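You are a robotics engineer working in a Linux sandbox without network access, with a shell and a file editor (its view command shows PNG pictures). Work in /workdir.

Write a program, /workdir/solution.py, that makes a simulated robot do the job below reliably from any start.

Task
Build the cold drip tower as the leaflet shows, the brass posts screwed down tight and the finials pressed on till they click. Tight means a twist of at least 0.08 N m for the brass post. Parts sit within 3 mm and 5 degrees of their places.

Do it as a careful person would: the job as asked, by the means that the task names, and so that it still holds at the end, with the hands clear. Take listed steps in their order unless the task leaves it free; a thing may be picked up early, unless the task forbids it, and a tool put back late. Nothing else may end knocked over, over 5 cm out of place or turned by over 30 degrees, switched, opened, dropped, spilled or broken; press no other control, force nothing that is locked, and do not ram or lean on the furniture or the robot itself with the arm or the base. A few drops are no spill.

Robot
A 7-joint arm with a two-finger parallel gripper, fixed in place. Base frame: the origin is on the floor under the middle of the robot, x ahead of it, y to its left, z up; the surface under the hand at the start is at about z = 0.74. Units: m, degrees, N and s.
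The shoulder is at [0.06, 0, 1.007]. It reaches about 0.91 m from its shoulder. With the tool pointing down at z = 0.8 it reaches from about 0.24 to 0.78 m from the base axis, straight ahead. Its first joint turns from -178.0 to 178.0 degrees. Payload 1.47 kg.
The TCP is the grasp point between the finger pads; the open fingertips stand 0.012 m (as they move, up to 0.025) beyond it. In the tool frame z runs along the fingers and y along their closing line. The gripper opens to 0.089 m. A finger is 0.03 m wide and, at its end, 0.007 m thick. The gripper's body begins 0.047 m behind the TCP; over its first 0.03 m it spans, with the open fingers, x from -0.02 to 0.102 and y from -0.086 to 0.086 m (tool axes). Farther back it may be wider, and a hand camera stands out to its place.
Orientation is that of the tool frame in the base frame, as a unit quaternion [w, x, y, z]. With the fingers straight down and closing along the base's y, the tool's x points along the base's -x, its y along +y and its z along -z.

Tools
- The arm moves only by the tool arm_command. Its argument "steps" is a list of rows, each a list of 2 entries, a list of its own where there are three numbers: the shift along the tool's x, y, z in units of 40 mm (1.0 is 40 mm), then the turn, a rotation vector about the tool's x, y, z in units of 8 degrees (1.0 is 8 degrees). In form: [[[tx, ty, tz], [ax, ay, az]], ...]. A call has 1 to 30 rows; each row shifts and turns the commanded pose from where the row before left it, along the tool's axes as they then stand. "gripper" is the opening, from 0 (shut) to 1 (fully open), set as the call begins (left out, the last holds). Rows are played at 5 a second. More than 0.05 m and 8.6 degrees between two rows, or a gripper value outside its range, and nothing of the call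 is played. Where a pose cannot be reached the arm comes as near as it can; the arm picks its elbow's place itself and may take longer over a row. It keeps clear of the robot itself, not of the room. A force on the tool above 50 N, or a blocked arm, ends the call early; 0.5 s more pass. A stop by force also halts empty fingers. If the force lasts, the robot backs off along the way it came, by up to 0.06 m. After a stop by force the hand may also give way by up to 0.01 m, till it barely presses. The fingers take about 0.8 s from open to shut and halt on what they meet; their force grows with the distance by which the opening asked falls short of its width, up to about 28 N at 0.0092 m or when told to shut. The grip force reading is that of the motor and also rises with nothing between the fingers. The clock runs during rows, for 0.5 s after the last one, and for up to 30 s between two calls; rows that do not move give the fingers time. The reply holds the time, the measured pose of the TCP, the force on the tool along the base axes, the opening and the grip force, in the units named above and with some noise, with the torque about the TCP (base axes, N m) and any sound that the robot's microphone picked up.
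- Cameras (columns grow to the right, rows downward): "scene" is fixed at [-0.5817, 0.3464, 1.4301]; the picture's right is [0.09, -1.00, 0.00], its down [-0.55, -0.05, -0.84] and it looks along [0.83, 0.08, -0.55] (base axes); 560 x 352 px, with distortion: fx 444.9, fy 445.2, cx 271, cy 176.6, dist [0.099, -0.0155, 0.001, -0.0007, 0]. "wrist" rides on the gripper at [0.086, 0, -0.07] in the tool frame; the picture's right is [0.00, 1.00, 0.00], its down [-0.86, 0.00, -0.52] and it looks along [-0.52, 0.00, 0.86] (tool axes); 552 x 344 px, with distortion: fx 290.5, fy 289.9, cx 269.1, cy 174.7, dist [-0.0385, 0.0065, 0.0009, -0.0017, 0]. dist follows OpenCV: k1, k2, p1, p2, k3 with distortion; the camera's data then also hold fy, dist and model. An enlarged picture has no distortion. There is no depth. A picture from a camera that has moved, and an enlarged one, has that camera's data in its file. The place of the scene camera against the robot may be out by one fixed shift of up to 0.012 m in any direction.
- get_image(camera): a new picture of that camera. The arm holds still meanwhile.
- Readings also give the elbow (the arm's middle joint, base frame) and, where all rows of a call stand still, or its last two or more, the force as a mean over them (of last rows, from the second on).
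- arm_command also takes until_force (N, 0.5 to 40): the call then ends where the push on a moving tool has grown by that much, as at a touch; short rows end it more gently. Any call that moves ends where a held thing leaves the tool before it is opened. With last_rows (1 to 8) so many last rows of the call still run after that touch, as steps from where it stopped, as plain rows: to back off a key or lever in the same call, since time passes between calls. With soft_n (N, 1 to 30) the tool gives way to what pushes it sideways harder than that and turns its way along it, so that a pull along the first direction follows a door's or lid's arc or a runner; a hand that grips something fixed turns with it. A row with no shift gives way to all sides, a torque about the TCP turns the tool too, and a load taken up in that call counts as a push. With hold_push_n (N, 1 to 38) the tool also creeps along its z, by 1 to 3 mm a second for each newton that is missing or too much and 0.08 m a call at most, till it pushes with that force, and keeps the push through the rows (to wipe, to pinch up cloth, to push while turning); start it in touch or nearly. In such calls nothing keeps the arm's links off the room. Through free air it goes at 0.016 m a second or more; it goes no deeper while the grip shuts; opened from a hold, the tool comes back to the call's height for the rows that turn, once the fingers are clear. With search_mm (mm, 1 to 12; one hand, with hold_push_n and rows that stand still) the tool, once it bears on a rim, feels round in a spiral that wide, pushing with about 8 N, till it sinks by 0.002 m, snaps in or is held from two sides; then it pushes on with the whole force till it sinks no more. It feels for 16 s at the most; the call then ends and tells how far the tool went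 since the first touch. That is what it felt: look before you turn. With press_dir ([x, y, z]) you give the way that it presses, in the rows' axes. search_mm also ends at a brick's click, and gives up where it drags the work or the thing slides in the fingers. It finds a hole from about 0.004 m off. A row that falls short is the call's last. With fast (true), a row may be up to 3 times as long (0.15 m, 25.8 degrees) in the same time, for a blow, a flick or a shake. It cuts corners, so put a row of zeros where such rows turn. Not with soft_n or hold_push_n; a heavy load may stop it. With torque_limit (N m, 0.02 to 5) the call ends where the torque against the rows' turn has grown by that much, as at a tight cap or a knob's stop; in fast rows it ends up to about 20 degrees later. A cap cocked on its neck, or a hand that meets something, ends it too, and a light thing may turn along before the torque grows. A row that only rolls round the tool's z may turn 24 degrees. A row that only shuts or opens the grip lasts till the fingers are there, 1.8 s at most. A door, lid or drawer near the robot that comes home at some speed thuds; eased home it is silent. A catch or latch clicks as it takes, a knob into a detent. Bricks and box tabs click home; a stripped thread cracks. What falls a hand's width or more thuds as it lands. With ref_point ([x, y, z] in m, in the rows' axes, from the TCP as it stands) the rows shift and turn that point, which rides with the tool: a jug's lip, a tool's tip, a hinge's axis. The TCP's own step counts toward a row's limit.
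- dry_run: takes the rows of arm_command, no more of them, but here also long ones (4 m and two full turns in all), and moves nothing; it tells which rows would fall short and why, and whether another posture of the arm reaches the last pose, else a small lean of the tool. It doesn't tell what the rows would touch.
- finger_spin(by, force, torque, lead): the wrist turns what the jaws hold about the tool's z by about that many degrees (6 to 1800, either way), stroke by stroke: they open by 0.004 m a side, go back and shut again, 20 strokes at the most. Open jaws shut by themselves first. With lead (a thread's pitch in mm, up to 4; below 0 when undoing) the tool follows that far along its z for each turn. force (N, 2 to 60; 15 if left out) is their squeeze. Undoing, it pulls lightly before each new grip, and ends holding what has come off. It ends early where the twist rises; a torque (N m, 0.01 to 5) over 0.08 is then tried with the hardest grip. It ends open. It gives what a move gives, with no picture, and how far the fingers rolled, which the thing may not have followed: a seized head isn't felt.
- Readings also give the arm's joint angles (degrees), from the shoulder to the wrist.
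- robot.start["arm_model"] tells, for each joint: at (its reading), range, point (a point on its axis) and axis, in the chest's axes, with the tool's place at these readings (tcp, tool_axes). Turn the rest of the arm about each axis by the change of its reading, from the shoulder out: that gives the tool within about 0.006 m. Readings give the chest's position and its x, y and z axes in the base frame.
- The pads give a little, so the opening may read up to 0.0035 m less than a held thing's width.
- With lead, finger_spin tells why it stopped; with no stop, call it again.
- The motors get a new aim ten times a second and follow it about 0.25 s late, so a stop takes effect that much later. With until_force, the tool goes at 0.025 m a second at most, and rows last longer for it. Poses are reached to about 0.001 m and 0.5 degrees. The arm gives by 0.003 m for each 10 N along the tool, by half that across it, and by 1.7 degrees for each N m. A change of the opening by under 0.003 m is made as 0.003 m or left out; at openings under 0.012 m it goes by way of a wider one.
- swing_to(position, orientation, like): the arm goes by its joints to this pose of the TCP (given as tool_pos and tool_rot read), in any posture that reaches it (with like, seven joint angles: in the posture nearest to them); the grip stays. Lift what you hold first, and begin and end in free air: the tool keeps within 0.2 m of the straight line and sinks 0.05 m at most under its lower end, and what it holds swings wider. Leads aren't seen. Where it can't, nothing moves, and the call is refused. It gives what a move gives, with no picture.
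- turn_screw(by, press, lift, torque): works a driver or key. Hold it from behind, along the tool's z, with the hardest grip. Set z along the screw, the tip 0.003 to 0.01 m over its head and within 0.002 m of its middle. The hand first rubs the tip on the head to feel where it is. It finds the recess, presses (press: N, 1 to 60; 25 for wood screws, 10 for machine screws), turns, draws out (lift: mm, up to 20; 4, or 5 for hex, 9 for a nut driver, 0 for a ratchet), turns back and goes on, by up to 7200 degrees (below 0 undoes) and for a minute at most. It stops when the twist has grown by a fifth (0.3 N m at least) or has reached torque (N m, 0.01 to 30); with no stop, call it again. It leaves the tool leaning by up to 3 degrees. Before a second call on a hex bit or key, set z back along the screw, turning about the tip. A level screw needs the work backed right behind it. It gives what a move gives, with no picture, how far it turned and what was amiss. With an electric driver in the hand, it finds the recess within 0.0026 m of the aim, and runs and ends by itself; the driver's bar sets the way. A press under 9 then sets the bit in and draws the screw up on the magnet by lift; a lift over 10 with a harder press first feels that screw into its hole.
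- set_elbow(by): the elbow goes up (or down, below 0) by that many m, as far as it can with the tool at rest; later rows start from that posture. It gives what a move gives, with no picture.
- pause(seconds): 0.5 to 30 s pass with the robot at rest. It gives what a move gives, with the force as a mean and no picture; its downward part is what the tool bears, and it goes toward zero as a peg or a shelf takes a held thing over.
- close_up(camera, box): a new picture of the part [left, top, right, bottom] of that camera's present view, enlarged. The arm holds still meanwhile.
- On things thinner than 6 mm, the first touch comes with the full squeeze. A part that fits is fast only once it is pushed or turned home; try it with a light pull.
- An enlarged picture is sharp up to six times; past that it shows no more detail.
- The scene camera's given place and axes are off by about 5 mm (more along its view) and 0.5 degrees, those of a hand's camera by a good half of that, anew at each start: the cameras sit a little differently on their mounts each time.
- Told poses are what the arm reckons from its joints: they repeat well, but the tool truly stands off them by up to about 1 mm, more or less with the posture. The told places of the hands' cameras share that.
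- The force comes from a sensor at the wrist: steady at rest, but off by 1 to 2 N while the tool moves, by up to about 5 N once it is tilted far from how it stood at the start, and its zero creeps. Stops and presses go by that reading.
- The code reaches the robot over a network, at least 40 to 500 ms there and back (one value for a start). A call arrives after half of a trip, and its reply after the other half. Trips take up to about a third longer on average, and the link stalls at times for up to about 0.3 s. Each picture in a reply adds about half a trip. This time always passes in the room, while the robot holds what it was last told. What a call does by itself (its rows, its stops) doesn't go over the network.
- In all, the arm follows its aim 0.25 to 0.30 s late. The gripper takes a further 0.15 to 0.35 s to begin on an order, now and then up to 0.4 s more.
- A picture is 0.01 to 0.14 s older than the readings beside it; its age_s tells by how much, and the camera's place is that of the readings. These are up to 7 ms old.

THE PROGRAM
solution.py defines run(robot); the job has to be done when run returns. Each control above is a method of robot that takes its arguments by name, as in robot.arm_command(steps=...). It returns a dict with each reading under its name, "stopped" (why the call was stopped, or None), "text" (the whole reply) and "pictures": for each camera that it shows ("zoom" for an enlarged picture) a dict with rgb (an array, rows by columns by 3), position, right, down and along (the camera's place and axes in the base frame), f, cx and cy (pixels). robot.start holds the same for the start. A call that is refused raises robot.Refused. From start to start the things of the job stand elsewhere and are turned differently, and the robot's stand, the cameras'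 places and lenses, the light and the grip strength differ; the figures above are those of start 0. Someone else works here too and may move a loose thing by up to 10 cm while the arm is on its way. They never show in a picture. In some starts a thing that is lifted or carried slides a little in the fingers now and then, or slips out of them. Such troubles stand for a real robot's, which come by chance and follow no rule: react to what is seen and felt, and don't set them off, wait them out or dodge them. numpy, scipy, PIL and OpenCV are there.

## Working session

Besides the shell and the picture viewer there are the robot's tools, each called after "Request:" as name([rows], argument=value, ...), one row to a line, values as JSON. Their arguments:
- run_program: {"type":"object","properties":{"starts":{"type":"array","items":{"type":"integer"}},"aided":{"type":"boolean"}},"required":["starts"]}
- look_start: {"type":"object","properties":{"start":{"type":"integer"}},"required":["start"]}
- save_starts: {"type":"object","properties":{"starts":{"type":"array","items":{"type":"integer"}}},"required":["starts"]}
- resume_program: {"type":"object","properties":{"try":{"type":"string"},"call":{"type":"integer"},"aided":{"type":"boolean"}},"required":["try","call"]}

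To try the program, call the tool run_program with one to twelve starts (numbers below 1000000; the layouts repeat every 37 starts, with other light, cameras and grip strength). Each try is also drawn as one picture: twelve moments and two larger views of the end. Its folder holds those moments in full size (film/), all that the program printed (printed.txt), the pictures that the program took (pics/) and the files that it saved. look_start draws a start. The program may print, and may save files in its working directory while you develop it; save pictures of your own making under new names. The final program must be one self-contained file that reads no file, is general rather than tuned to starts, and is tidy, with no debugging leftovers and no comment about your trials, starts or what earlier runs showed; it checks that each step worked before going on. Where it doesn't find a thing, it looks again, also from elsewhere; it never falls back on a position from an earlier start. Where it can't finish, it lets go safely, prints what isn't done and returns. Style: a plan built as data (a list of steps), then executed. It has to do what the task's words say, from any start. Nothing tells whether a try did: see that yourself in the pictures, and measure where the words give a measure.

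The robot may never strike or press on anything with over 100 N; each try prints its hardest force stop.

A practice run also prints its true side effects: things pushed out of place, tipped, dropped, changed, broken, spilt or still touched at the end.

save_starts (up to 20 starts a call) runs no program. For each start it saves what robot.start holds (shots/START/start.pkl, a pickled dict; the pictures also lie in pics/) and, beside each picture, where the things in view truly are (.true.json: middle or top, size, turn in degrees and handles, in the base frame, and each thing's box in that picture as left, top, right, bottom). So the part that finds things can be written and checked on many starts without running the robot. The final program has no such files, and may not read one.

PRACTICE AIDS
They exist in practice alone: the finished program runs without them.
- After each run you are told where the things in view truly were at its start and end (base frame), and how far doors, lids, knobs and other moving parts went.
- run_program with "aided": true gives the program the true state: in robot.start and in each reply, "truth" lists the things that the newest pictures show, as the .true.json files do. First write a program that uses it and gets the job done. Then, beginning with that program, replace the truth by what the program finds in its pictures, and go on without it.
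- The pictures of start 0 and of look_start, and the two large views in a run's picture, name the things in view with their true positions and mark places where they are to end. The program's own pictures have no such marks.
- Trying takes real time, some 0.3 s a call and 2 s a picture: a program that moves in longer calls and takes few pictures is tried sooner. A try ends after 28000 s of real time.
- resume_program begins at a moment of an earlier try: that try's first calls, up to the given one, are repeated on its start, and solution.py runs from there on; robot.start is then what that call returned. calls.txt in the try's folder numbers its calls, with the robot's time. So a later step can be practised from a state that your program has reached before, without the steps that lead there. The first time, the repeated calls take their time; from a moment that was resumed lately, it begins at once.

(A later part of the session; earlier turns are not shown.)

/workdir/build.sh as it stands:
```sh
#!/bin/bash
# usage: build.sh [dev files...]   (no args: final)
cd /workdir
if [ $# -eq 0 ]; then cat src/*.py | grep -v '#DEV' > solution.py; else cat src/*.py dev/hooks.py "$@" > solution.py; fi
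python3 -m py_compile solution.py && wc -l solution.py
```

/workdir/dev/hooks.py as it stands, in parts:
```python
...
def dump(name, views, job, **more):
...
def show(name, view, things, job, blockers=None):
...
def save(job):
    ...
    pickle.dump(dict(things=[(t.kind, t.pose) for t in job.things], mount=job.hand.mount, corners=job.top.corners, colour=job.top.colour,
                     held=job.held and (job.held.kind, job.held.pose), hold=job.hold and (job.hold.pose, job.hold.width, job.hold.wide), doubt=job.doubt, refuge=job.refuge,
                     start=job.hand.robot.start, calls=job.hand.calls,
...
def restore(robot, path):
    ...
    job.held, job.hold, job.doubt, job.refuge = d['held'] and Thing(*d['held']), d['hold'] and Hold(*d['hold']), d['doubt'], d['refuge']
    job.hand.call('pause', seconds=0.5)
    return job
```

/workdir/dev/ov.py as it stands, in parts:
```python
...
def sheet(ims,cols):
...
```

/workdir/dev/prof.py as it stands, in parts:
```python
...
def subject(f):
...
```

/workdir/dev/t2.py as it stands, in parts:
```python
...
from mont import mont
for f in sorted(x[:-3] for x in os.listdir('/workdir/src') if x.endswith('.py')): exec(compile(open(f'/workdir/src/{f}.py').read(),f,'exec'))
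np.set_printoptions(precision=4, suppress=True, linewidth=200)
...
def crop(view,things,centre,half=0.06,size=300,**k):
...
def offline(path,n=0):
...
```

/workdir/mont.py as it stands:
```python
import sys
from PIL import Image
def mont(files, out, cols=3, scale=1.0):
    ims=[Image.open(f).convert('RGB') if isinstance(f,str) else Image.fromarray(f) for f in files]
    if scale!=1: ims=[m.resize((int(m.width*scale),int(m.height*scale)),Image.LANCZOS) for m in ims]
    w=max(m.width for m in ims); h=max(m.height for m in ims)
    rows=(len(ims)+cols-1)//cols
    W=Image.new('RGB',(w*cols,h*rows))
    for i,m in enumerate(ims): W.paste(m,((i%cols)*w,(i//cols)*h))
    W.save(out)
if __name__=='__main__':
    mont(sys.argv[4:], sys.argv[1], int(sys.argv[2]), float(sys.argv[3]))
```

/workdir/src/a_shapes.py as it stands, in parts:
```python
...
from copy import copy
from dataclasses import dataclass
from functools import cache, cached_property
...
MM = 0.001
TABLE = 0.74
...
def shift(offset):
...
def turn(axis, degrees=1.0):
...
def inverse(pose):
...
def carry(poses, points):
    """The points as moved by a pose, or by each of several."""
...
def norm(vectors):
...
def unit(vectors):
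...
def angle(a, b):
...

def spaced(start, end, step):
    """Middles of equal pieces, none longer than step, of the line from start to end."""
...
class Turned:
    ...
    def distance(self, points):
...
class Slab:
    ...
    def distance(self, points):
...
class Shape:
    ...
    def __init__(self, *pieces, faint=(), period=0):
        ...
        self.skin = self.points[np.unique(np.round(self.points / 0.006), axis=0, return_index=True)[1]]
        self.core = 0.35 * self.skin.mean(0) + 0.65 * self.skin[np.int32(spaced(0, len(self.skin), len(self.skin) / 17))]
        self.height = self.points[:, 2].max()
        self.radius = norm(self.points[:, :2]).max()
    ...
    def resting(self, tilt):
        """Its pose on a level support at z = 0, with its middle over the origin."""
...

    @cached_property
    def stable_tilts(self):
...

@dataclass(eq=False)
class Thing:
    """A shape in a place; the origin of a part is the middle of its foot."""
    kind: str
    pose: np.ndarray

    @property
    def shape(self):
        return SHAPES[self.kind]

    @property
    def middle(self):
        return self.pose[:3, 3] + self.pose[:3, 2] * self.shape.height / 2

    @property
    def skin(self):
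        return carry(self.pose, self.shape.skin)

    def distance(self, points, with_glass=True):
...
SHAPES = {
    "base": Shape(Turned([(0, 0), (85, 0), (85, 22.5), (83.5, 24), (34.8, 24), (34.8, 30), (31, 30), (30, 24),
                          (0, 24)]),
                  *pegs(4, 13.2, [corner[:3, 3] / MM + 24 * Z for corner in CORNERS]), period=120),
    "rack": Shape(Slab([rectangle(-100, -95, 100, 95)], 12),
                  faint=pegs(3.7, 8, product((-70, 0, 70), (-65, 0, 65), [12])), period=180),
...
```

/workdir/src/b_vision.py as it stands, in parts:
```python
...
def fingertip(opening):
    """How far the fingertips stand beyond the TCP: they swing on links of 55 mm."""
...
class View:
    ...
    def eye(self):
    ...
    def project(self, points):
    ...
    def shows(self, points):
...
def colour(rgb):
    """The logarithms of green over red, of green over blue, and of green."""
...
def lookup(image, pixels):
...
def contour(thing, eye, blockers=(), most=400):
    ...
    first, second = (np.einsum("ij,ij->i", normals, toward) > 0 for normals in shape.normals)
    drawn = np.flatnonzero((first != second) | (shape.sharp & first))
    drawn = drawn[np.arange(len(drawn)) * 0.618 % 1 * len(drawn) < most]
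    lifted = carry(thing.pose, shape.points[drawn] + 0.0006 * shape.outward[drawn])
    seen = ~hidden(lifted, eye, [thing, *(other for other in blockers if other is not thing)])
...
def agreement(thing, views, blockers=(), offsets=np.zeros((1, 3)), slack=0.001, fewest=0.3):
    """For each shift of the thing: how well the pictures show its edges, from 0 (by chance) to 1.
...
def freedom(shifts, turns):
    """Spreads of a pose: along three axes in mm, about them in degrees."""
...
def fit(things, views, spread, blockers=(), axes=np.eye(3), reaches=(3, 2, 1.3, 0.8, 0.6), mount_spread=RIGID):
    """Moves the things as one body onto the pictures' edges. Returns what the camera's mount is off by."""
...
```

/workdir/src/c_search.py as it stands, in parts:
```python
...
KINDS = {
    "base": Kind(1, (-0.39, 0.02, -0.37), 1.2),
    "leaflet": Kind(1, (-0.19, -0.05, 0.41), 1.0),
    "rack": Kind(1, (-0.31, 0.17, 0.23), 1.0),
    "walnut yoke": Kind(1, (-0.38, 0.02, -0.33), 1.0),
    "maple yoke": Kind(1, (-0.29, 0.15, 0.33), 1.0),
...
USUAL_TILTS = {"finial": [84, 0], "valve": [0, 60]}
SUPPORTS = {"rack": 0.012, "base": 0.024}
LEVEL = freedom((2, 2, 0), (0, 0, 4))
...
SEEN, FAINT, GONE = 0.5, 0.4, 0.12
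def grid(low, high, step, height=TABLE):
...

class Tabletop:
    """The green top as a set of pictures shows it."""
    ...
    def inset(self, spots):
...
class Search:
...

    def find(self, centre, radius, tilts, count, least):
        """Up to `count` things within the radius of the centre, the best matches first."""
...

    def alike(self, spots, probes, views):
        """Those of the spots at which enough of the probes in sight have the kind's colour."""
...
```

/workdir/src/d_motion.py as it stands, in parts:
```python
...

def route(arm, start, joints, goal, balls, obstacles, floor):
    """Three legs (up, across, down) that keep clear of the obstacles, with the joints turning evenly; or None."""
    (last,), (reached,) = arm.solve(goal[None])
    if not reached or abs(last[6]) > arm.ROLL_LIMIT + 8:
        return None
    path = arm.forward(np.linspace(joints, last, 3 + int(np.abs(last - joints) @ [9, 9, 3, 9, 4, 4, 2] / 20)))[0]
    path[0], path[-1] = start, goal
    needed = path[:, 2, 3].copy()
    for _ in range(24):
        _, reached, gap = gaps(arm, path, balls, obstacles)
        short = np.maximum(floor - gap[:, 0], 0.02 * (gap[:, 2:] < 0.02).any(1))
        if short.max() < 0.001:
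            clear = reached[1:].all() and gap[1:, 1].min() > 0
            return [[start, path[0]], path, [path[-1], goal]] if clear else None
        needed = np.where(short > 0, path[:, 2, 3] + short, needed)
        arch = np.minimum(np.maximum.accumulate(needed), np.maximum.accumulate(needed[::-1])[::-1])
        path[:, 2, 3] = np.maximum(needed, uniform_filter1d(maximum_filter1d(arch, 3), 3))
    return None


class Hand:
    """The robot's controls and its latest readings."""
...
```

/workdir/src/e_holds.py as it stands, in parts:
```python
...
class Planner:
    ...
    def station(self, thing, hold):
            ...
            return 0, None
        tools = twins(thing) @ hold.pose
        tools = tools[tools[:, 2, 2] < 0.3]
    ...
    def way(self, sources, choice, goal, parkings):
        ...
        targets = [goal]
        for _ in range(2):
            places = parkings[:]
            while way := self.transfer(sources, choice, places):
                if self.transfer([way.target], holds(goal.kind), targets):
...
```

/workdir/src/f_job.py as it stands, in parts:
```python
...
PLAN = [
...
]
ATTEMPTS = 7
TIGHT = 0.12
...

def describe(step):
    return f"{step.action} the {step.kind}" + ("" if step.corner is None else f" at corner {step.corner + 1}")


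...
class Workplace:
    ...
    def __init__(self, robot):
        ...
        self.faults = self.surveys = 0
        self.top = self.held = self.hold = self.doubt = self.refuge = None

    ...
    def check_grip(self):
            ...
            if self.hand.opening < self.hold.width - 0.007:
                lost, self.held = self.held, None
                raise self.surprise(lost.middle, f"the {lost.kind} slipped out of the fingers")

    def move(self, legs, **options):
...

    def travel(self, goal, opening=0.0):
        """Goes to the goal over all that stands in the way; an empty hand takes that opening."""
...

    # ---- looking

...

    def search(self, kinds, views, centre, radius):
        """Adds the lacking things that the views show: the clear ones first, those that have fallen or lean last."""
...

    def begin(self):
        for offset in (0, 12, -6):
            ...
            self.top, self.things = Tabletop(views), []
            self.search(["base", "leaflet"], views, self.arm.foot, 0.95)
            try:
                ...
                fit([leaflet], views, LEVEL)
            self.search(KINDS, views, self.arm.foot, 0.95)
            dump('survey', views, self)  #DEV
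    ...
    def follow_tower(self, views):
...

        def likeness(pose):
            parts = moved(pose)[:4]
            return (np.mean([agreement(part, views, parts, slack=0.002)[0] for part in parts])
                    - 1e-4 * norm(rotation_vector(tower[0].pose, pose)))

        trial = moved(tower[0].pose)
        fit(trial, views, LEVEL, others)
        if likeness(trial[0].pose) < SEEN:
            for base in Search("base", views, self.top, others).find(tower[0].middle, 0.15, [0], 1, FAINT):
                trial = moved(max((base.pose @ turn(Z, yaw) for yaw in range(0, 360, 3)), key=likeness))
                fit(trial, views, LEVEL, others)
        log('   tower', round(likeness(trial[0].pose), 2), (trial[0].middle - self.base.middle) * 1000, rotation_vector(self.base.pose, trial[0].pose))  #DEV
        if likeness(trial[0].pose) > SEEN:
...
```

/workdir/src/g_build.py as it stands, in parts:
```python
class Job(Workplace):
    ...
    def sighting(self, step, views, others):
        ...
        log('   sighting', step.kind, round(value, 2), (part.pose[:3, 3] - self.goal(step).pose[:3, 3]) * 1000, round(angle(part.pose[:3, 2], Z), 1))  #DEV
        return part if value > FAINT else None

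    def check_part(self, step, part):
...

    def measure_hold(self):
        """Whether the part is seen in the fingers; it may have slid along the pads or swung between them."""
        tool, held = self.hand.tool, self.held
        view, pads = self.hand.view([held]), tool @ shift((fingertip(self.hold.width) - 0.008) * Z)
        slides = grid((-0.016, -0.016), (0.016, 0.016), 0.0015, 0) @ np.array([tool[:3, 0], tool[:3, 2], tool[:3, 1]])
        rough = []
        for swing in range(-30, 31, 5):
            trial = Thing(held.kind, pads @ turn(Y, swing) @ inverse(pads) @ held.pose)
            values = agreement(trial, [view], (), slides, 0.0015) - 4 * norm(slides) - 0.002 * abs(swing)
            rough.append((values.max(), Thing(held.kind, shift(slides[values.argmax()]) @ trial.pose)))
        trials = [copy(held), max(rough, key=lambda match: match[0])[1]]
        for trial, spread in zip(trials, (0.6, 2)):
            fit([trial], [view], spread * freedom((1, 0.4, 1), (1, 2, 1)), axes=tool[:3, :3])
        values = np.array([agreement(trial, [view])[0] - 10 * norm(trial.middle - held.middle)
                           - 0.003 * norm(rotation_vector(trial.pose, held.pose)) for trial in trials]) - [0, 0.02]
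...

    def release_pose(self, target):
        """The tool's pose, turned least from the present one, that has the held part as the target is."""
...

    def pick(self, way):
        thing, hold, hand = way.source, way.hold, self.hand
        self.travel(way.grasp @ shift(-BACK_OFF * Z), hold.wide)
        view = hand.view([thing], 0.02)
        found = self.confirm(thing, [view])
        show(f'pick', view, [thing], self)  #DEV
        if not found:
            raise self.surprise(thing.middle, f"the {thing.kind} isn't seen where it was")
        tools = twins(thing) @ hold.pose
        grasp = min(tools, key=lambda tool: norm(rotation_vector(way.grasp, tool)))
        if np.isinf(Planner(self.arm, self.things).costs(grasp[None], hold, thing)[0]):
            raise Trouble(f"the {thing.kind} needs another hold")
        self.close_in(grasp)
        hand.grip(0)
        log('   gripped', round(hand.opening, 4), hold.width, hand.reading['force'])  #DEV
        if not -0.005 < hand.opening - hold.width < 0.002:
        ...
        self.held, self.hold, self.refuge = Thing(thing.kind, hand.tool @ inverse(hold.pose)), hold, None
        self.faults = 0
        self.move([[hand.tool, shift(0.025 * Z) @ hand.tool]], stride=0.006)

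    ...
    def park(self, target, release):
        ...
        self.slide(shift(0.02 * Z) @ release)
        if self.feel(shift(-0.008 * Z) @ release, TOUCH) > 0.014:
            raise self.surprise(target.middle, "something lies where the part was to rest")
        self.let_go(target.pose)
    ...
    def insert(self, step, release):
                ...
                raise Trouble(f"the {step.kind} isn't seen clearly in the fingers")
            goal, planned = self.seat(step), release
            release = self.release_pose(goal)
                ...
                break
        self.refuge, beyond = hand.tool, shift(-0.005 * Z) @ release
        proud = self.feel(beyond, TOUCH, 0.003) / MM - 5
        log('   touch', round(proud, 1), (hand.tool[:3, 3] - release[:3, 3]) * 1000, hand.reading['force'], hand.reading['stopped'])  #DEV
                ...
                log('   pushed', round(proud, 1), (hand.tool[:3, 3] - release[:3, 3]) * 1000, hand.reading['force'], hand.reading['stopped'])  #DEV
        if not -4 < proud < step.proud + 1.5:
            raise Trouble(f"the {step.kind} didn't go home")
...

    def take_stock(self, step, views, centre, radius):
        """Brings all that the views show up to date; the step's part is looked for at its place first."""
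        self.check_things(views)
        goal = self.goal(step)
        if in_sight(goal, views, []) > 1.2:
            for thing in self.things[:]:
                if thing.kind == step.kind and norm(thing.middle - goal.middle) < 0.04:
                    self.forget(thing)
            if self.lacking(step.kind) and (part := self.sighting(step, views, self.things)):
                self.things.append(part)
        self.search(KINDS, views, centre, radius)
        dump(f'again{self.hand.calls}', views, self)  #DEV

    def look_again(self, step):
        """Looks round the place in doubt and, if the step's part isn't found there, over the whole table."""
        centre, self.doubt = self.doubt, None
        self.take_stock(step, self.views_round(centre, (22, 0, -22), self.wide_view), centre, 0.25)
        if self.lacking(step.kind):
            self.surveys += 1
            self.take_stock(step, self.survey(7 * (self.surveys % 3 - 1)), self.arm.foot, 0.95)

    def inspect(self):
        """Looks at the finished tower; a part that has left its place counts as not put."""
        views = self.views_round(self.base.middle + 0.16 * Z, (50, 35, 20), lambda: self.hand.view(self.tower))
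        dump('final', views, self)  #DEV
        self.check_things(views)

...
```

```bash
cd /workdir && cat > dev/ed.py <<'E'
import re
def sub(f,a,b):
    f='/workdir/src/'+[x for x in __import__('os').listdir('/workdir/src') if x.startswith(f) and x.endswith('.py')][0]
    s=open(f).read(); assert s.count(a)==1,(f,a,s.count(a)); open(f,'w').write(s.replace(a,b))
def between(f,a,b,new):
    """replace from the start of a up to (not including) b"""
    f='/workdir/src/'+[x for x in __import__('os').listdir('/workdir/src') if x.startswith(f) and x.endswith('.py')][0]
    s=open(f).read(); assert s.count(a)==1,(f,a,s.count(a)); i=s.index(a); j=s.index(b,i+1) if b else len(s); open(f,'w').write(s[:i]+new+s[j:])
E
python3 - <<'E'
exec(open('/workdir/dev/ed.py').read())
sub('a','from dataclasses import dataclass','from dataclasses import dataclass, replace')
sub('a','''def spaced(start''','''def spread_out(items, count):
    """About that many of the items, from all over them."""
    return items[np.arange(len(items)) * 0.618 % 1 * len(items) < count]


def spaced(start''')
sub('a','''        self.core = 0.35 * self.skin.mean(0) + 0.65 * self.skin[np.int32(spaced(0, len(self.skin), len(self.skin) / 17))]
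''','''        self.core = 0.35 * self.skin.mean(0) + 0.65 * spread_out(self.skin, 17)
        self.filling = 0.15 * self.skin.mean(0) + 0.85 * spread_out(self.skin, 50)
''')
sub('b','''    drawn = np.flatnonzero((first != second) | (shape.sharp & first))
    drawn = drawn[np.arange(len(drawn)) * 0.618 % 1 * len(drawn) < most]
''','''    drawn = spread_out(np.flatnonzero((first != second) | (shape.sharp & first)), most)
''')
sub('c','''class Tabletop:''','''def slid(thing, view, pinch, downs):
    """The held thing as the view shows it, and how well that agrees.

    It may have slid in one of the directions `downs`, or swung about the y axis of the frame `pinch`.
    """
    lengths, rough = np.arange(0, 0.024, 0.0008), []
    for swing, down in product(range(-32, 33, 2), downs):
        trial = Thing(thing.kind, pinch @ turn(Y, swing) @ inverse(pinch) @ thing.pose)
        costs = 0.04 + 4 * lengths + 0.006 * abs(swing)
        values = agreement(trial, [view], (), np.outer(lengths, down), 0.001) - costs
        best = values.argmax()
        rough.append((values[best], costs[best], Thing(thing.kind, shift(lengths[best] * down) @ trial.pose)))
    matches = []
    for _, cost, trial in [(0, 0, copy(thing)), *sorted(rough, key=lambda match: -match[0])[:8]]:
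        fit([trial], [view], freedom((0.2, 0.3, 0.2), (0.5, 0.8, 0.5)), (), pinch[:3, :3], (1.5, 1, 0.7, 0.5))
        matches.append((trial, agreement(trial, [view], slack=0.0005)[0] - cost))
    return max(matches, key=lambda match: match[1])


class Tabletop:''')
between('c','    def find(self','    def alike','''    def find(self, centre, radius, tilts, count, least, rises=(0,)):
        """Up to `count` things within the radius of the centre, the best matches first."""
        leads = [lead for spots in self.patches(centre, radius, rises) for tilt in tilts
                 for lead in self.leads(spots, tilt)]
        leads.sort(key=lambda lead: -lead[0])
        matches, found, near = [], [], 0.6 * self.shape.radius + 0.005
        while leads and len(matches) < 6 + 6 * count + len(tilts):
            same = [thing for _, thing in leads if norm(thing.middle - leads[0][1].middle) < near]
            leads = [lead for lead in leads if norm(lead[1].middle - same[0].middle) >= near]
            if not any(overlap(same[0], other, 0.008) for other in self.known if other.kind not in SUPPORTS):
                matches += [(settle(thing, self.views, self.known, 1.5 * self.slack / MM, self.fewest), thing)
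                            for thing in same[:3]]
        matches.sort(key=lambda match: -match[0])
        self.matches = matches  #DEV
        for value, thing in matches:
            if value > least and len(found) < count and not any(overlap(thing, other) for other in self.known + found):
                found.append(thing)
        return found

    def patches(self, centre, radius, rises):
        """The places to try, in sets so small that a thing looks alike all over each."""
        side = 40 * self.slack
        for middle in grid(centre[:2] - radius, centre[:2] + radius, side):
            spots = middle + grid([-side / 2] * 2, [side / 2] * 2, 1.5 * self.slack, 0)
            spots = spots[(norm(spots[:, :2] - centre[:2]) < radius) & (self.top.inset(spots) > -0.005)]
            for thing in self.known:
                if thing.kind in SUPPORTS:
                    spots[thing.distance(spots + 0.006 * Z) < 0, 2] = thing.pose[2, 3] + SUPPORTS[thing.kind]
                elif len(spots) and norm(thing.middle - middle) < thing.shape.size + side:
                    spots = spots[thing.distance(spots + 0.006 * Z) > 0.004]
            spots = np.vstack([spots + rise * Z for rise in rises])
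            if len(spots):
                yield spots[spots[:, 2] > TABLE - 0.002]

''')
between('c','    def alike',None,'''    def shares(self, spots, probes, views):
        """For each spot: the share of the probes in sight that have the kind's colour."""
        found = np.array([lookup(self.masks[view], view.project(spots[:, None] + probes) / 2) for view in views])
        return (found == 1).sum((0, 2)) / np.maximum((found != 0).sum((0, 2)), 0.6 * len(probes))

    def alike(self, spots, probes, views):
        return spots[self.shares(spots, probes, views) > self.share]

    def leads(self, spots, tilt):
        """Pairs of rough agreement, in edges and in colour, and thing."""
        views = [view for view in self.views if view.shows(np.vstack([spots, spots + self.shape.height * Z])).any()]
        rest, yaws = self.shape.resting(tilt), self.shape.yaws(tilt, np.degrees(4 * self.slack / self.shape.size))
        if views and tilt and len(yaws) > 1:
            spots = self.alike(spots, carry(rest, self.shape.height / 2 * Z + 0.004 * np.eye(3)), views)
        for yaw in yaws if views and len(spots) else ():
            pose = turn(Z, yaw) @ rest
            here = self.alike(spots, carry(pose, self.shape.core), views)
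            if not len(here):
                continue
            middle = here.mean(0)
            edges = agreement(Thing(self.kind, shift(middle) @ pose), views, (), here - middle, self.slack, self.fewest)
            here, edges = here[edges > 0.2], edges[edges > 0.2]
            values = edges + self.shares(here, carry(pose, self.shape.filling), views)
            for _ in range(3):
                if values.any():
                    best = here[values.argmax()]
                    yield values.max(), Thing(self.kind, shift(best) @ pose)
                    values[norm(here - best) < 2 * self.shape.radius] = 0
''')
between('f','    def search(self','    def begin','''    def search(self, kinds, views, centre, radius, rounds):
        """Adds the lacking things that the views show."""
        for (least, oddness), kind in product(rounds, kinds):
            if self.lacking(kind) and not (oddness and (SHAPES[kind].period or kind == "cup")):
                tilts = [USUAL_TILTS.get(kind, [0]), SHAPES[kind].stable_tilts, range(12, 180, 12)][oddness]
                rises = (-0.024, -0.012, 0, 0.01) if oddness == 2 else (0,)
                search = Search(kind, views, self.top, self.things)
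                self.things += search.find(centre, radius, tilts, self.lacking(kind), least, rises)
                log(' search', kind, least, oddness, self.lacking(kind), [round(float(v), 2) for v, _ in search.matches[:6]])  #DEV

''')
sub('f','''

def describe(step)''','''# Rounds of a search: the least agreement, and whether things are taken to stand as usual, to lie, or to lean.
CLEAR_ROUNDS = [(0.7, 0), (0.55, 0), (0.55, 1)]
LAST_ROUNDS = [(SEEN, 1), (SEEN, 2), (0.45, 0)]


def describe(step)''')
sub('f','self.search(["base", "leaflet"], views, self.arm.foot, 0.95)','self.search(["base", "leaflet"], views, self.arm.foot, 0.95, CLEAR_ROUNDS + LAST_ROUNDS)')
sub('f','self.search(KINDS, views, self.arm.foot, 0.95)','self.search(KINDS, views, self.arm.foot, 0.95, CLEAR_ROUNDS + LAST_ROUNDS)')
E
cat > dev/searchtest.py <<'E'
import sys; A2=sys.argv[1:]; sys.argv=sys.argv[:1]
exec(open('/workdir/dev/ov.py').read())
LOG=[]
def log(*a): LOG.append(a)
for run in A2:
    w,V,d=offline(run+'/survey.pkl',0); old=w.things; w.things=[t for t in old if t.kind in('base','leaflet')]; t0=time.time(); LOG.clear()
    w.search(KINDS,V,w.arm.foot,0.95,CLEAR_ROUNDS+LAST_ROUNDS)
    diff=[(t.kind,t.middle.round(3).tolist(),round(angle(t.pose[:3,2],Z))) for t in w.things if not any(o.kind==t.kind and norm(o.middle-t.middle)<0.004 and angle(o.pose[:3,2],t.pose[:3,2])<10 for o in old)]
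    print(run,round(time.time()-t0),'s lacking',[k for k in KINDS if w.lacking(k)],'new',diff,'late',[(a[1],a[2],a[3],a[5][:4]) for a in LOG if a[2]<0.7 and (a[2],a[3])!=(0.55,0)],flush=True)
E
(python3 dev/searchtest.py 013_start{1,0,3,5} > /tmp/o1 2>&1 & python3 dev/searchtest.py 013_start{6,7,8,10,11} > /tmp/o2 2>&1; wait); cat /tmp/o1 /tmp/o2
```

```text
013_start1 131 s lacking [] new [('valve', [0.221, 0.085, 0.756], 69)] late []
013_start0 62 s lacking [] new [] late []
013_start3 81 s lacking [] new [] late []
013_start5 84 s lacking [] new [] late []
013_start6 111 s lacking [] new [] late []
013_start7 75 s lacking [] new [('brew cylinder', [0.352, -0.377, 0.774], 0)] late []
013_start8 110 s lacking [] new [] late []
013_start10 86 s lacking [] new [] late []
013_start11 105 s lacking [] new [] late []
```

```bash
cd /workdir && python3 - <<'E'
exec(open('/workdir/dev/ed.py').read())
between('e','@dataclass(eq=False)\nclass Hold','    @cached_property','''@dataclass(eq=False)
class Hold:
    """The tool's pose in a part's frame; the pinch in the tool's frame; the opening on the part, and round it."""
    pose: np.ndarray
    pinch: np.ndarray
    width: float
    wide: float
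    cost: float

    @classmethod
    def of(cls, grip, lean=0, aside=0):
        width, bite = grip.width * MM, grip.bite * MM * max(0.7, abs(np.cos(np.radians(lean))))
        pinch = shift([-aside * MM, 0, fingertip(width) - bite])
        pose = grip.frame @ turn(Y, lean) @ turn(X, 180) @ inverse(pinch)
        end_on = abs(np.cos(np.radians(angle(pose[:3, :3] @ (Z - X), Z)))) ** 8
        return cls(pose, pinch, width, width + grip.spare * MM, grip.cost + 0.06 * abs(aside) + 2 * end_on)

''')
between('d','def route(','class Hand','''def route(arm, start, joints, goal, balls, obstacles, floor):
    """Three legs (up, across, down) as low as the obstacles allow, with the joints turning evenly; or None."""
    (last,), (reached,) = arm.solve(goal[None])
    if not reached or abs(last[6]) > arm.ROLL_LIMIT + 8:
        return None
    path = arm.forward(np.linspace(joints, last, 3 + int(np.abs(last - joints) @ [9, 9, 3, 9, 4, 4, 2] / 20)))[0]
    path[0], path[-1] = start, goal
    needed = np.r_[start[2, 3], np.full(len(path) - 2, min(start[2, 3], goal[2, 3])), goal[2, 3]]
    for _ in range(30):
        arch = np.minimum(np.maximum.accumulate(needed), np.maximum.accumulate(needed[::-1])[::-1])
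        path[:, 2, 3] = np.maximum(needed, uniform_filter1d(maximum_filter1d(arch, 3), 3))
        _, reached, gap = gaps(arm, path, balls, obstacles)
        short = np.maximum(floor - gap[:, 0], 0.02 * (gap[:, 2:] < 0.02).any(1))
        if short.max() < 0.001:
            clear = reached[1:].all() and gap[1:, 1].min() > 0
            return [[start, path[0]], path, [path[-1], goal]] if clear else None
        needed = np.where(short > 0, path[:, 2, 3] + short, needed)
    return None


''')
sub('f','self.top = self.held = self.hold = self.doubt','self.top = self.held = self.hold = self.taken = self.doubt')
between('f','    def travel(self','    # ---- looking','''    def hazard(self, legs):
        """How much could go wrong if the held part fell on the way: from high up, near the edge, onto the tower."""
        tools = np.array([pose for leg in legs for pose in paced(leg, 0.01)])
        places = (tools @ inverse(self.hold.pose))[:, :3, 3]
        over = norm((places - self.base.middle)[:, :2]) < 0.11
        return ((places[:, 2] - TABLE + 0.02) * (1 + 8 * np.exp(-self.top.inset(places) / 0.05) + 2 * over)).sum()

    def carrying_route(self, goal):
        """The least hazardous way for the held part: direct, or low to some place beside the tower first."""
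        start, arm = self.hand.tool, self.arm
        load = carry(inverse(self.hold.pose), self.held.shape.skin)
        balls = np.vstack([hand_balls(self.hand.opening), np.pad(load, ((0, 0), (0, 1)))])
        floor = 0.09 if any(map(self.lacking, KINDS)) else 0.025
        routes = [route(arm, start, self.hand.joints, goal, balls, self.things, floor)]
        for azimuth in range(0, 360, 45) if goal[2, 3] > start[2, 3] + 0.08 else ():
            spot = self.base.middle + 0.18 * turn(Z, azimuth)[:3, 0]
            via = shift(spot - carry(goal, load).mean(0) + 0.04 * Z) @ goal
            if first := route(arm, start, self.hand.joints, via, balls, self.things, floor):
                via = first[1][-1]
                second = route(arm, via, arm.solve(via[None])[0][0], goal, balls, self.things, floor)
                routes.append(second and first[:2] + second)
        return min(filter(None, routes), key=self.hazard, default=None)

    def travel(self, goal, opening=0.0):
        """Goes to the goal over all that stands in the way; an empty hand takes that opening."""
        self.withdraw()
        hand = self.hand
        balls = hand_balls(hand.opening if self.held else opening)
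        column = np.array([shift(rise * Z) @ goal for rise in (0, 0.03, 0.06)])
        if gaps(self.arm, column, balls, self.things)[2].min() < 0:
            raise Blocked("there is no room for the hand")
        legs = self.carrying_route(goal) if self.held else route(
            self.arm, hand.tool, hand.joints, goal, np.vstack([balls, hand_balls(hand.opening)]), self.things,
            0.16 if self.loose("leaflet") else 0.27)
        if legs is None:
            raise Blocked("there is no free way for the hand")
        if self.held: log('   carry', len(legs), round(self.hazard(legs), 2))  #DEV
        hand.raise_elbow()
        self.move(legs[:-1], stride=0.03 if self.held else 0.045)
        hand.raise_elbow()
        if not self.held:
            hand.grip(opening)
        self.move([[hand.tool, goal]], stride=0.03)

''')
sub('f','''                lost, self.held = self.held, None
''','''                lost, self.held = self.held, None
                log('   LOST', lost.kind, lost.middle, 'foot', round(lost.skin[:, 2].min() - TABLE, 3), 'inset', round(self.top.inset(lost.middle), 3), 'from tower', round(norm((lost.middle - self.base.middle)[:2]), 3), 'opening', self.hand.opening)  #DEV
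''')
between('f','        def likeness(pose):','        log(\'   tower','''        def likeness(pose):
            parts = moved(pose)
            return np.mean([agreement(part, views, parts + others, slack=0.002)[0] for part in parts[:4]])

        trial = moved(tower[0].pose)
        fit(trial, views, LEVEL, others)
        if likeness(trial[0].pose) < SEEN:
            for base in Search("base", views, self.top, others).find(tower[0].middle, 0.15, [0], 1, FAINT):
                place = shift(base.middle - tower[0].middle) @ tower[0].pose
                trial = moved(max((place @ turn(Z, yaw) for yaw in range(-60, 60, 3)), key=likeness))
                fit(trial, views, LEVEL, others)
''')
sub('g','''        return part if value > FAINT else None
''','''        return part if value > (FAINT if self.in_place(part, step) else 0.55) else None
''')
between('g','    def measure_hold','    def release_pose','''    def measure_hold(self):
        """Brings the hold up to date, if the part is seen clearly in the fingers."""
        tool, (hold, first) = self.hand.tool, self.taken
        part = Thing(self.held.kind, tool @ inverse(hold.pose))
        view = self.hand.view([part], 0.02)
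        downs = -np.linspace(tool[2, :3], first[2, :3], 1 + int(angle(tool[2, :3], first[2, :3]) / 20))
        seen, value = slid(part, view, tool @ hold.pinch, unit(downs * (X + Z)) @ tool[:3, :3].T)
        log('   in hand', round(value, 2), (seen.middle - part.middle) * 1000, Rotation.from_matrix(tool[:3, :3].T @ seen.pose[:3, :3] @ part.pose[:3, :3].T @ tool[:3, :3]).as_rotvec(degrees=True).round(1))  #DEV
        self.held = part; show('hand', view, [seen], self, [])  #DEV
        if value > FAINT:
            self.hold = replace(hold, pose=inverse(seen.pose) @ tool)
        self.check_grip()

''')
between('g','    def pick(self','        tools = twins(thing)','''    def pick(self, way):
        thing, hold, hand = way.source, way.hold, self.hand
        hover, views = way.grasp @ shift(-BACK_OFF * Z), []
        flat = angle((hover @ hand.camera)[:3, 3] - thing.middle, Z) > 55
        self.travel(shift(0.09 * flat * Z) @ hover, hold.wide)
        if flat:
            views.append(hand.view([thing], 0.02))
            self.slide(hover)
        views.append(hand.view([thing], 0.02))
        found = self.confirm(thing, views) and agreement(thing, views[-1:], self.besides(thing))[0] > FAINT
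        show(f'pick', views[-1], [thing], self)  #DEV
        if not found:
            self.forget(thing)
            raise self.surprise(thing.middle, f"the {thing.kind} isn't seen where it was")
''')
sub('g','''        self.faults = 0
''','''        self.taken, self.faults = (hold, hand.tool), 0
''')
between('g','        for _ in range(2):\n            if not self.measure_hold','            goal, planned','''        for _ in range(2):
            self.measure_hold()
''')
sub('g','''shift(-0.005 * Z) @ release
        proud = self.feel(beyond, TOUCH, 0.003) / MM - 5''','''shift(-0.008 * Z) @ release
        proud = self.feel(beyond, TOUCH, 0.003) / MM - 8''')
sub('g','if not -4 < proud < step.proud + 1.5:','if not -6 < proud < step.depth - 3:')
between('g','    def take_stock','    def inspect','''    def take_stock(self, step, views, centre, radius):
        """Brings all that the views show up to date; the step's part is also looked for at its place."""
        self.check_things(views)
        goal = self.goal(step)
        if placed := in_sight(goal, views, []) > 1.2:
            for thing in self.things[:]:
                if thing.kind == step.kind and norm(thing.middle - goal.middle) < 0.04:
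                    self.forget(thing)
        self.search(KINDS, views, centre, radius, CLEAR_ROUNDS[:1])
        if placed and self.lacking(step.kind) and (part := self.sighting(step, views, self.things)):
            if not any(overlap(part, thing) for thing in self.loose(step.kind)):
                self.things.append(part)
        self.search(KINDS, views, centre, radius, CLEAR_ROUNDS[1:] + LAST_ROUNDS)
        dump(f'again{self.hand.calls}', views, self, centre=centre)  #DEV

    def look_again(self, step):
        """Looks round the place in doubt and, if the step's part isn't found there, over the whole table."""
        centre, self.doubt, slants = self.doubt, None, (22, 0, -22)
        if norm(centre - self.base.middle) < 0.15:
            centre[2], slants = (TABLE + self.goal(step).middle[2]) / 2, (40, 22, 0)
        self.take_stock(step, self.views_round(centre, slants, self.wide_view), centre, 0.25)
        if self.lacking(step.kind):
            self.surveys += 1
            self.take_stock(step, self.survey(7 * (self.surveys % 3 - 1)), self.arm.foot, 0.95)

''')
sub('f','ATTEMPTS = 7','ATTEMPTS = 10')
s=open('dev/hooks.py').read()
s=s.replace("(job.hold.pose, job.hold.width, job.hold.wide)","(job.hold.pose, job.hold.pinch, job.hold.width, job.hold.wide, 0), first=job.taken and job.taken[1]")
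s=s.replace("    job.hand.call('pause'","    job.taken = job.hold, d['first']\n    job.hand.call('pause'")
open('dev/hooks.py','w').write(s)
E
cat > /tmp/a.py <<'E'
import sys; sys.argv=sys.argv[:1]
exec(open('/workdir/dev/ov.py').read())
ims=[]
for f in ['015_start3/v/008_hand_brasspost','015_start3/v/002_hand_brasspost','015_start3/v/029_hand_brewcylinder','015_start3/v/092_hand_watercylinder']:
    v,S,K,d=subject(f+'.pkl'); t=[k for k in K if k.kind=='cup'][0]; fit([t],[v],LEVEL); ims.append(crop(v,[t],t.middle,0.04,330,k=1))
    print(agreement(t,[v]),[k for k in d['truth'] if 'hold' in k['name']])
sheet(ims,4)
E
python3 /tmp/a.py; cat dev/plan_test.py
```

```text
[0.907] []
[0.4391] []
[0.8822] []
[0.] []
exec(open('/workdir/dev/t2.py').read())
def getworld(n):
    w,V,d=offline(f'013_start{n}/survey.pkl',n); return w
def simulate(w,verbose=True):
    out=[]; tool=w.hand.tool; 
    for step in PLAN:
        t=time.time(); P=Planner(w.arm,w.things)
        if step.action=='put':
            if not w.loose(step.kind): out.append(f'{step.kind}: NONE'); g=w.goal(step); w.things.append(g); w.done[step]=g; continue
            g=w.goal(step)
            try: way=P.way(w.loose(step.kind),holds(step.kind),g,P.parkings(step.kind,w.top))
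            except Trouble as e:
                out.append(f'{step.kind}: FAIL {time.time()-t:.0f}s'); w.things.remove(w.loose(step.kind)[0]); w.things.append(g); w.done[step]=g; continue
            rs=''
            q=w.arm.solve(tool[None])[0][0]; hov=way.grasp@shift(-BACK_OFF*Z)
            if route(w.arm,tool,q,hov,hand_balls(way.hold.wide),w.things,.16) is None: rs+=' NOROUTE1'
            w.things.remove(way.source); load=carry(inverse(way.hold.pose),g.shape.skin); balls=np.vstack([hand_balls(way.hold.width),np.pad(load,((0,0),(0,1)))])
            s0=shift(.025*Z)@way.grasp
            if route(w.arm,s0,w.arm.solve(s0[None])[0][0],shift((step.depth+27)*MM*Z)@way.release,balls,w.things,.09) is None: rs+=' NOROUTE2'
            tool=way.release@shift(-BACK_OFF*Z)
            if way.cost>3 or rs or way.target is not g: out.append(f"{step.kind[:8]}: {way.cost:.1f} {'' if way.target is g else 'PARK '}{angle(way.grasp[:3,2],-Z):.0f}/{angle(way.release[:3,2],-Z):.0f} w{way.hold.width*1000:.0f}/{way.hold.wide*1000:.0f} {time.time()-t:.0f}s{rs}")
            w.things.append(g); w.done[step]=g
        else:
            part=w.part(step)
            hold=Hold.of(GRIPS[step.kind][0]) if step.action=='screw' else Hold.of(Grip(at(37),0,0,0))
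            c,tl=P.station(part,hold)
            if step.action=='screw':
                gp=gaps(w.arm,twins(part)@hold.pose,hold.balls,[k for k in w.things if k is not part])[2].min()
                if gp<.01: out.append(f'SWEEP {gp:.3f}')
            if c>1: out.append(f'{step.action} {c:.1f}')
            if tl is not None: tool=tl@shift(-BACK_OFF*Z)
    return out
if __name__=='__main__':
    for n in map(int,sys.argv[1:]): print(n,'; '.join(simulate(getworld(n))),flush=True)
```

View /tmp/m.png

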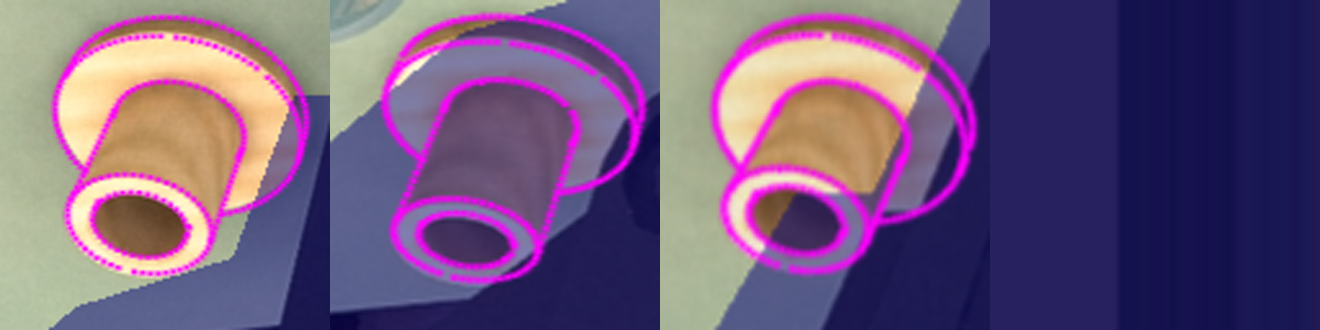

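```bash
cd /workdir && cat > dev/route_test.py <<'E'
exec(open('/workdir/dev/t2.py').read())
def setpose(w,T,opening):
    w.hand.reading={**w.hand.reading,'tool_pos':T[:3,3],'tool_rot':Rotation.from_matrix(T[:3,:3]).as_quat(scalar_first=True),'joint angles':w.arm.solve(T[None])[0][0],'opening':opening}
def simulate(n):
    w,V,d=offline(f'013_start{n}/survey.pkl',n); out=[]; img=np.full((520,700,3),255,np.uint8)
    px=lambda p:np.int32(np.stack([350-p[...,1]*520,500-p[...,0]*520],-1))
    cv2.polylines(img,[px(w.top.corners)],True,(0,150,0))
    for t in w.things: cv2.polylines(img,[cv2.convexHull(px(t.skin))],True,(120,120,120))
    for step in PLAN:
        if step.action!='put': continue
        g=w.goal(step); P=Planner(w.arm,w.things); t=time.time()
        if w.loose(step.kind):
            way=P.way(w.loose(step.kind),holds(step.kind),g,P.parkings(step.kind,w.top)); t1=time.time()
            w.things.remove(way.source); w.hold=way.hold; s0=shift(.025*Z)@way.grasp; w.held=Thing(step.kind,s0@inverse(way.hold.pose)); setpose(w,s0,way.hold.width)
            legs=w.carrying_route(shift((step.depth+27)*MM*Z)@way.release); w.held=None
            if legs is None: out.append(step.kind+' NOROUTE')
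            else:
                p=(np.array([q for leg in legs for q in paced(leg,0.005)])@inverse(way.hold.pose))[:,:3,3]
                for q in p: h=np.clip((q[2]-TABLE)/0.2,0,1); cv2.circle(img,tuple(px(q)),1+int(3*h),(int(255*h),0,int(255*(1-h))),-1)
                out.append(f"{step.kind[:5]} c{way.cost:.0f}{'' if way.target is g else 'P'} L{len(legs)} h{w.hazard(legs):.0f} {t1-t:.0f}+{time.time()-t1:.0f}s")
        w.things.append(g); w.done[step]=g
    cv2.imwrite(f'/tmp/r{n}.png',img[...,::-1]); return out
for n in map(int,sys.argv[1:]): print(n,'; '.join(simulate(n)),flush=True)
E
(python3 dev/route_test.py 0 5 > /tmp/o1 2>&1 & python3 dev/route_test.py 3 11 > /tmp/o2 2>&1; wait); cat /tmp/o1 /tmp/o2; python3 -c "
import cv2,numpy as np
a=[cv2.imread(f'/tmp/r{n}.png') for n in (0,5,3,11)]; cv2.imwrite('/tmp/m.png',np.vstack([np.hstack(a[:2]),np.hstack(a[2:])]))"
```

```text
0 brass c0 L3 h5 0+0s; brass c0 L3 h5 0+0s; brass c0 L3 h9 0+0s; flask c0 L3 h14 0+0s; walnu c1 L5 h10 0+2s; brew  c0 L5 h11 0+2s; sieve c2 L3 h14 1+1s; sprea c4 L3 h18 1+2s; black c0 L5 h10 0+1s; black c0 L5 h9 0+1s; black c1 L5 h14 0+2s; maple c1 L3 h17 0+2s; finia c8 L5 h32 4+3s; finia c8 L3 h17 3+1s; finia c15 L5 h29 6+2s; valve c4 L3 h24 1+2s; water c0 L3 h23 0+4s; lid c0 L5 h28 0+2s
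5 brass c0 L3 h10 0+0s; brass c0 L3 h4 0+0s; brass c0 L3 h9 0+0s; flask c0 L3 h13 0+0s; walnu c1 L5 h11 0+1s; brew  c0 L3 h13 0+1s; sieve c2 L5 h16 2+1s; sprea c4 L3 h16 1+1s; black c0 L3 h10 0+1s; black c0 L5 h11 0+2s; black c0 L5 h14 0+1s; maple c4 L3 h18 1+2s; finia c7 L5 h20 4+1s; finia c8 L5 h21 3+2s; finia c8 L5 h25 3+2s; valve c2P L3 h3 3+0s; water c0 L5 h24 0+3s; lid c0 L5 h28 0+2s
3 brass c0 L3 h5 0+0s; brass c0 L3 h6 0+0s; brass c0 L3 h8 0+0s; flask c0 L3 h14 0+0s; walnu c1 L5 h11 0+2s; brew  c0 L5 h11 0+1s; sieve c2 L3 h15 2+1s; sprea c4 L3 h18 1+2s; black c0 L5 h9 0+1s; black c0 L5 h10 0+2s; black c0 L5 h15 0+2s; maple c1 L3 h18 0+2s; finia c1 L5 h14 1+1s; finia c5 L3 h15 2+2s; finia c6 L3 h27 2+2s; valve c2 L5 h18 1+1s; water c0 L3 h22 0+4s; lid c0 L5 h28 0+2s
11 brass c0 L3 h8 1+0s; brass c0 L3 h10 0+0s; brass c0 L3 h4 0+0s; flask c0 L3 h14 0+0s; walnu c1 L5 h11 0+1s; brew  c0 L5 h12 0+1s; sieve c2 L5 h14 2+1s; sprea c4 L3 h15 1+1s; black c0 L5 h10 0+1s; black c0 L5 h12 0+1s; black c0 L5 h11 0+1s; maple c1 L3 h20 0+2s; finia c6 L5 h21 3+1s; finia c6 L3 h26 3+2s; finia c18 L5 h16 8+2s; valve c4P L3 h13 3+0s; water c0 L5 h22 0+3s; lid c0 L5 h28 0+2s
```

View /tmp/m.png

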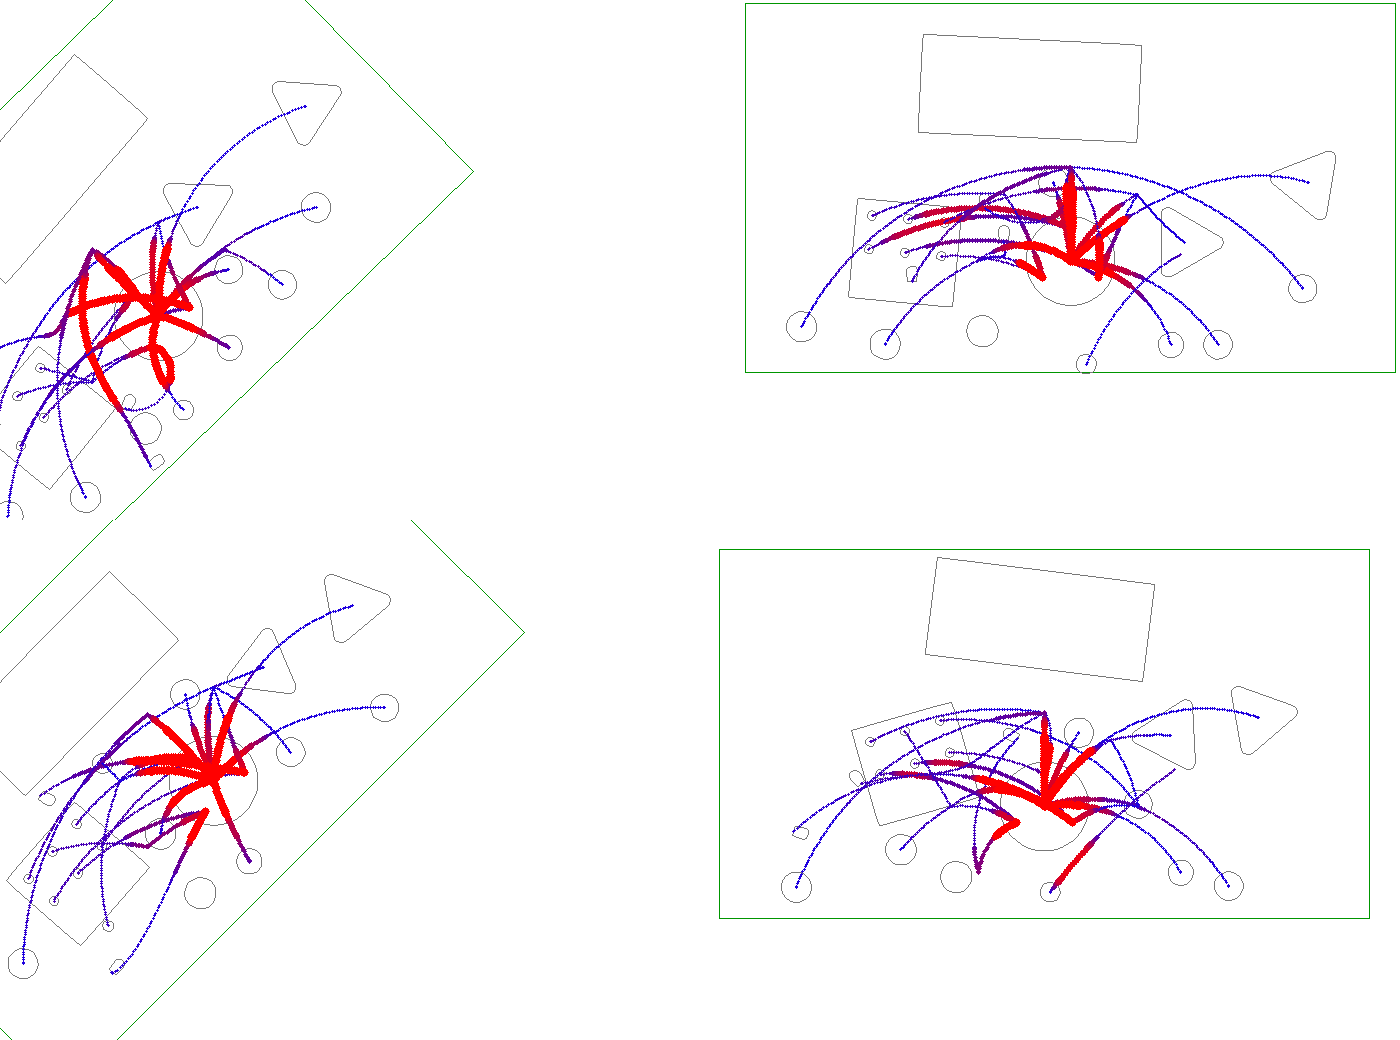

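```bash
cd /workdir && ./build.sh dev/none.py
```

```text
1766 solution.py
```

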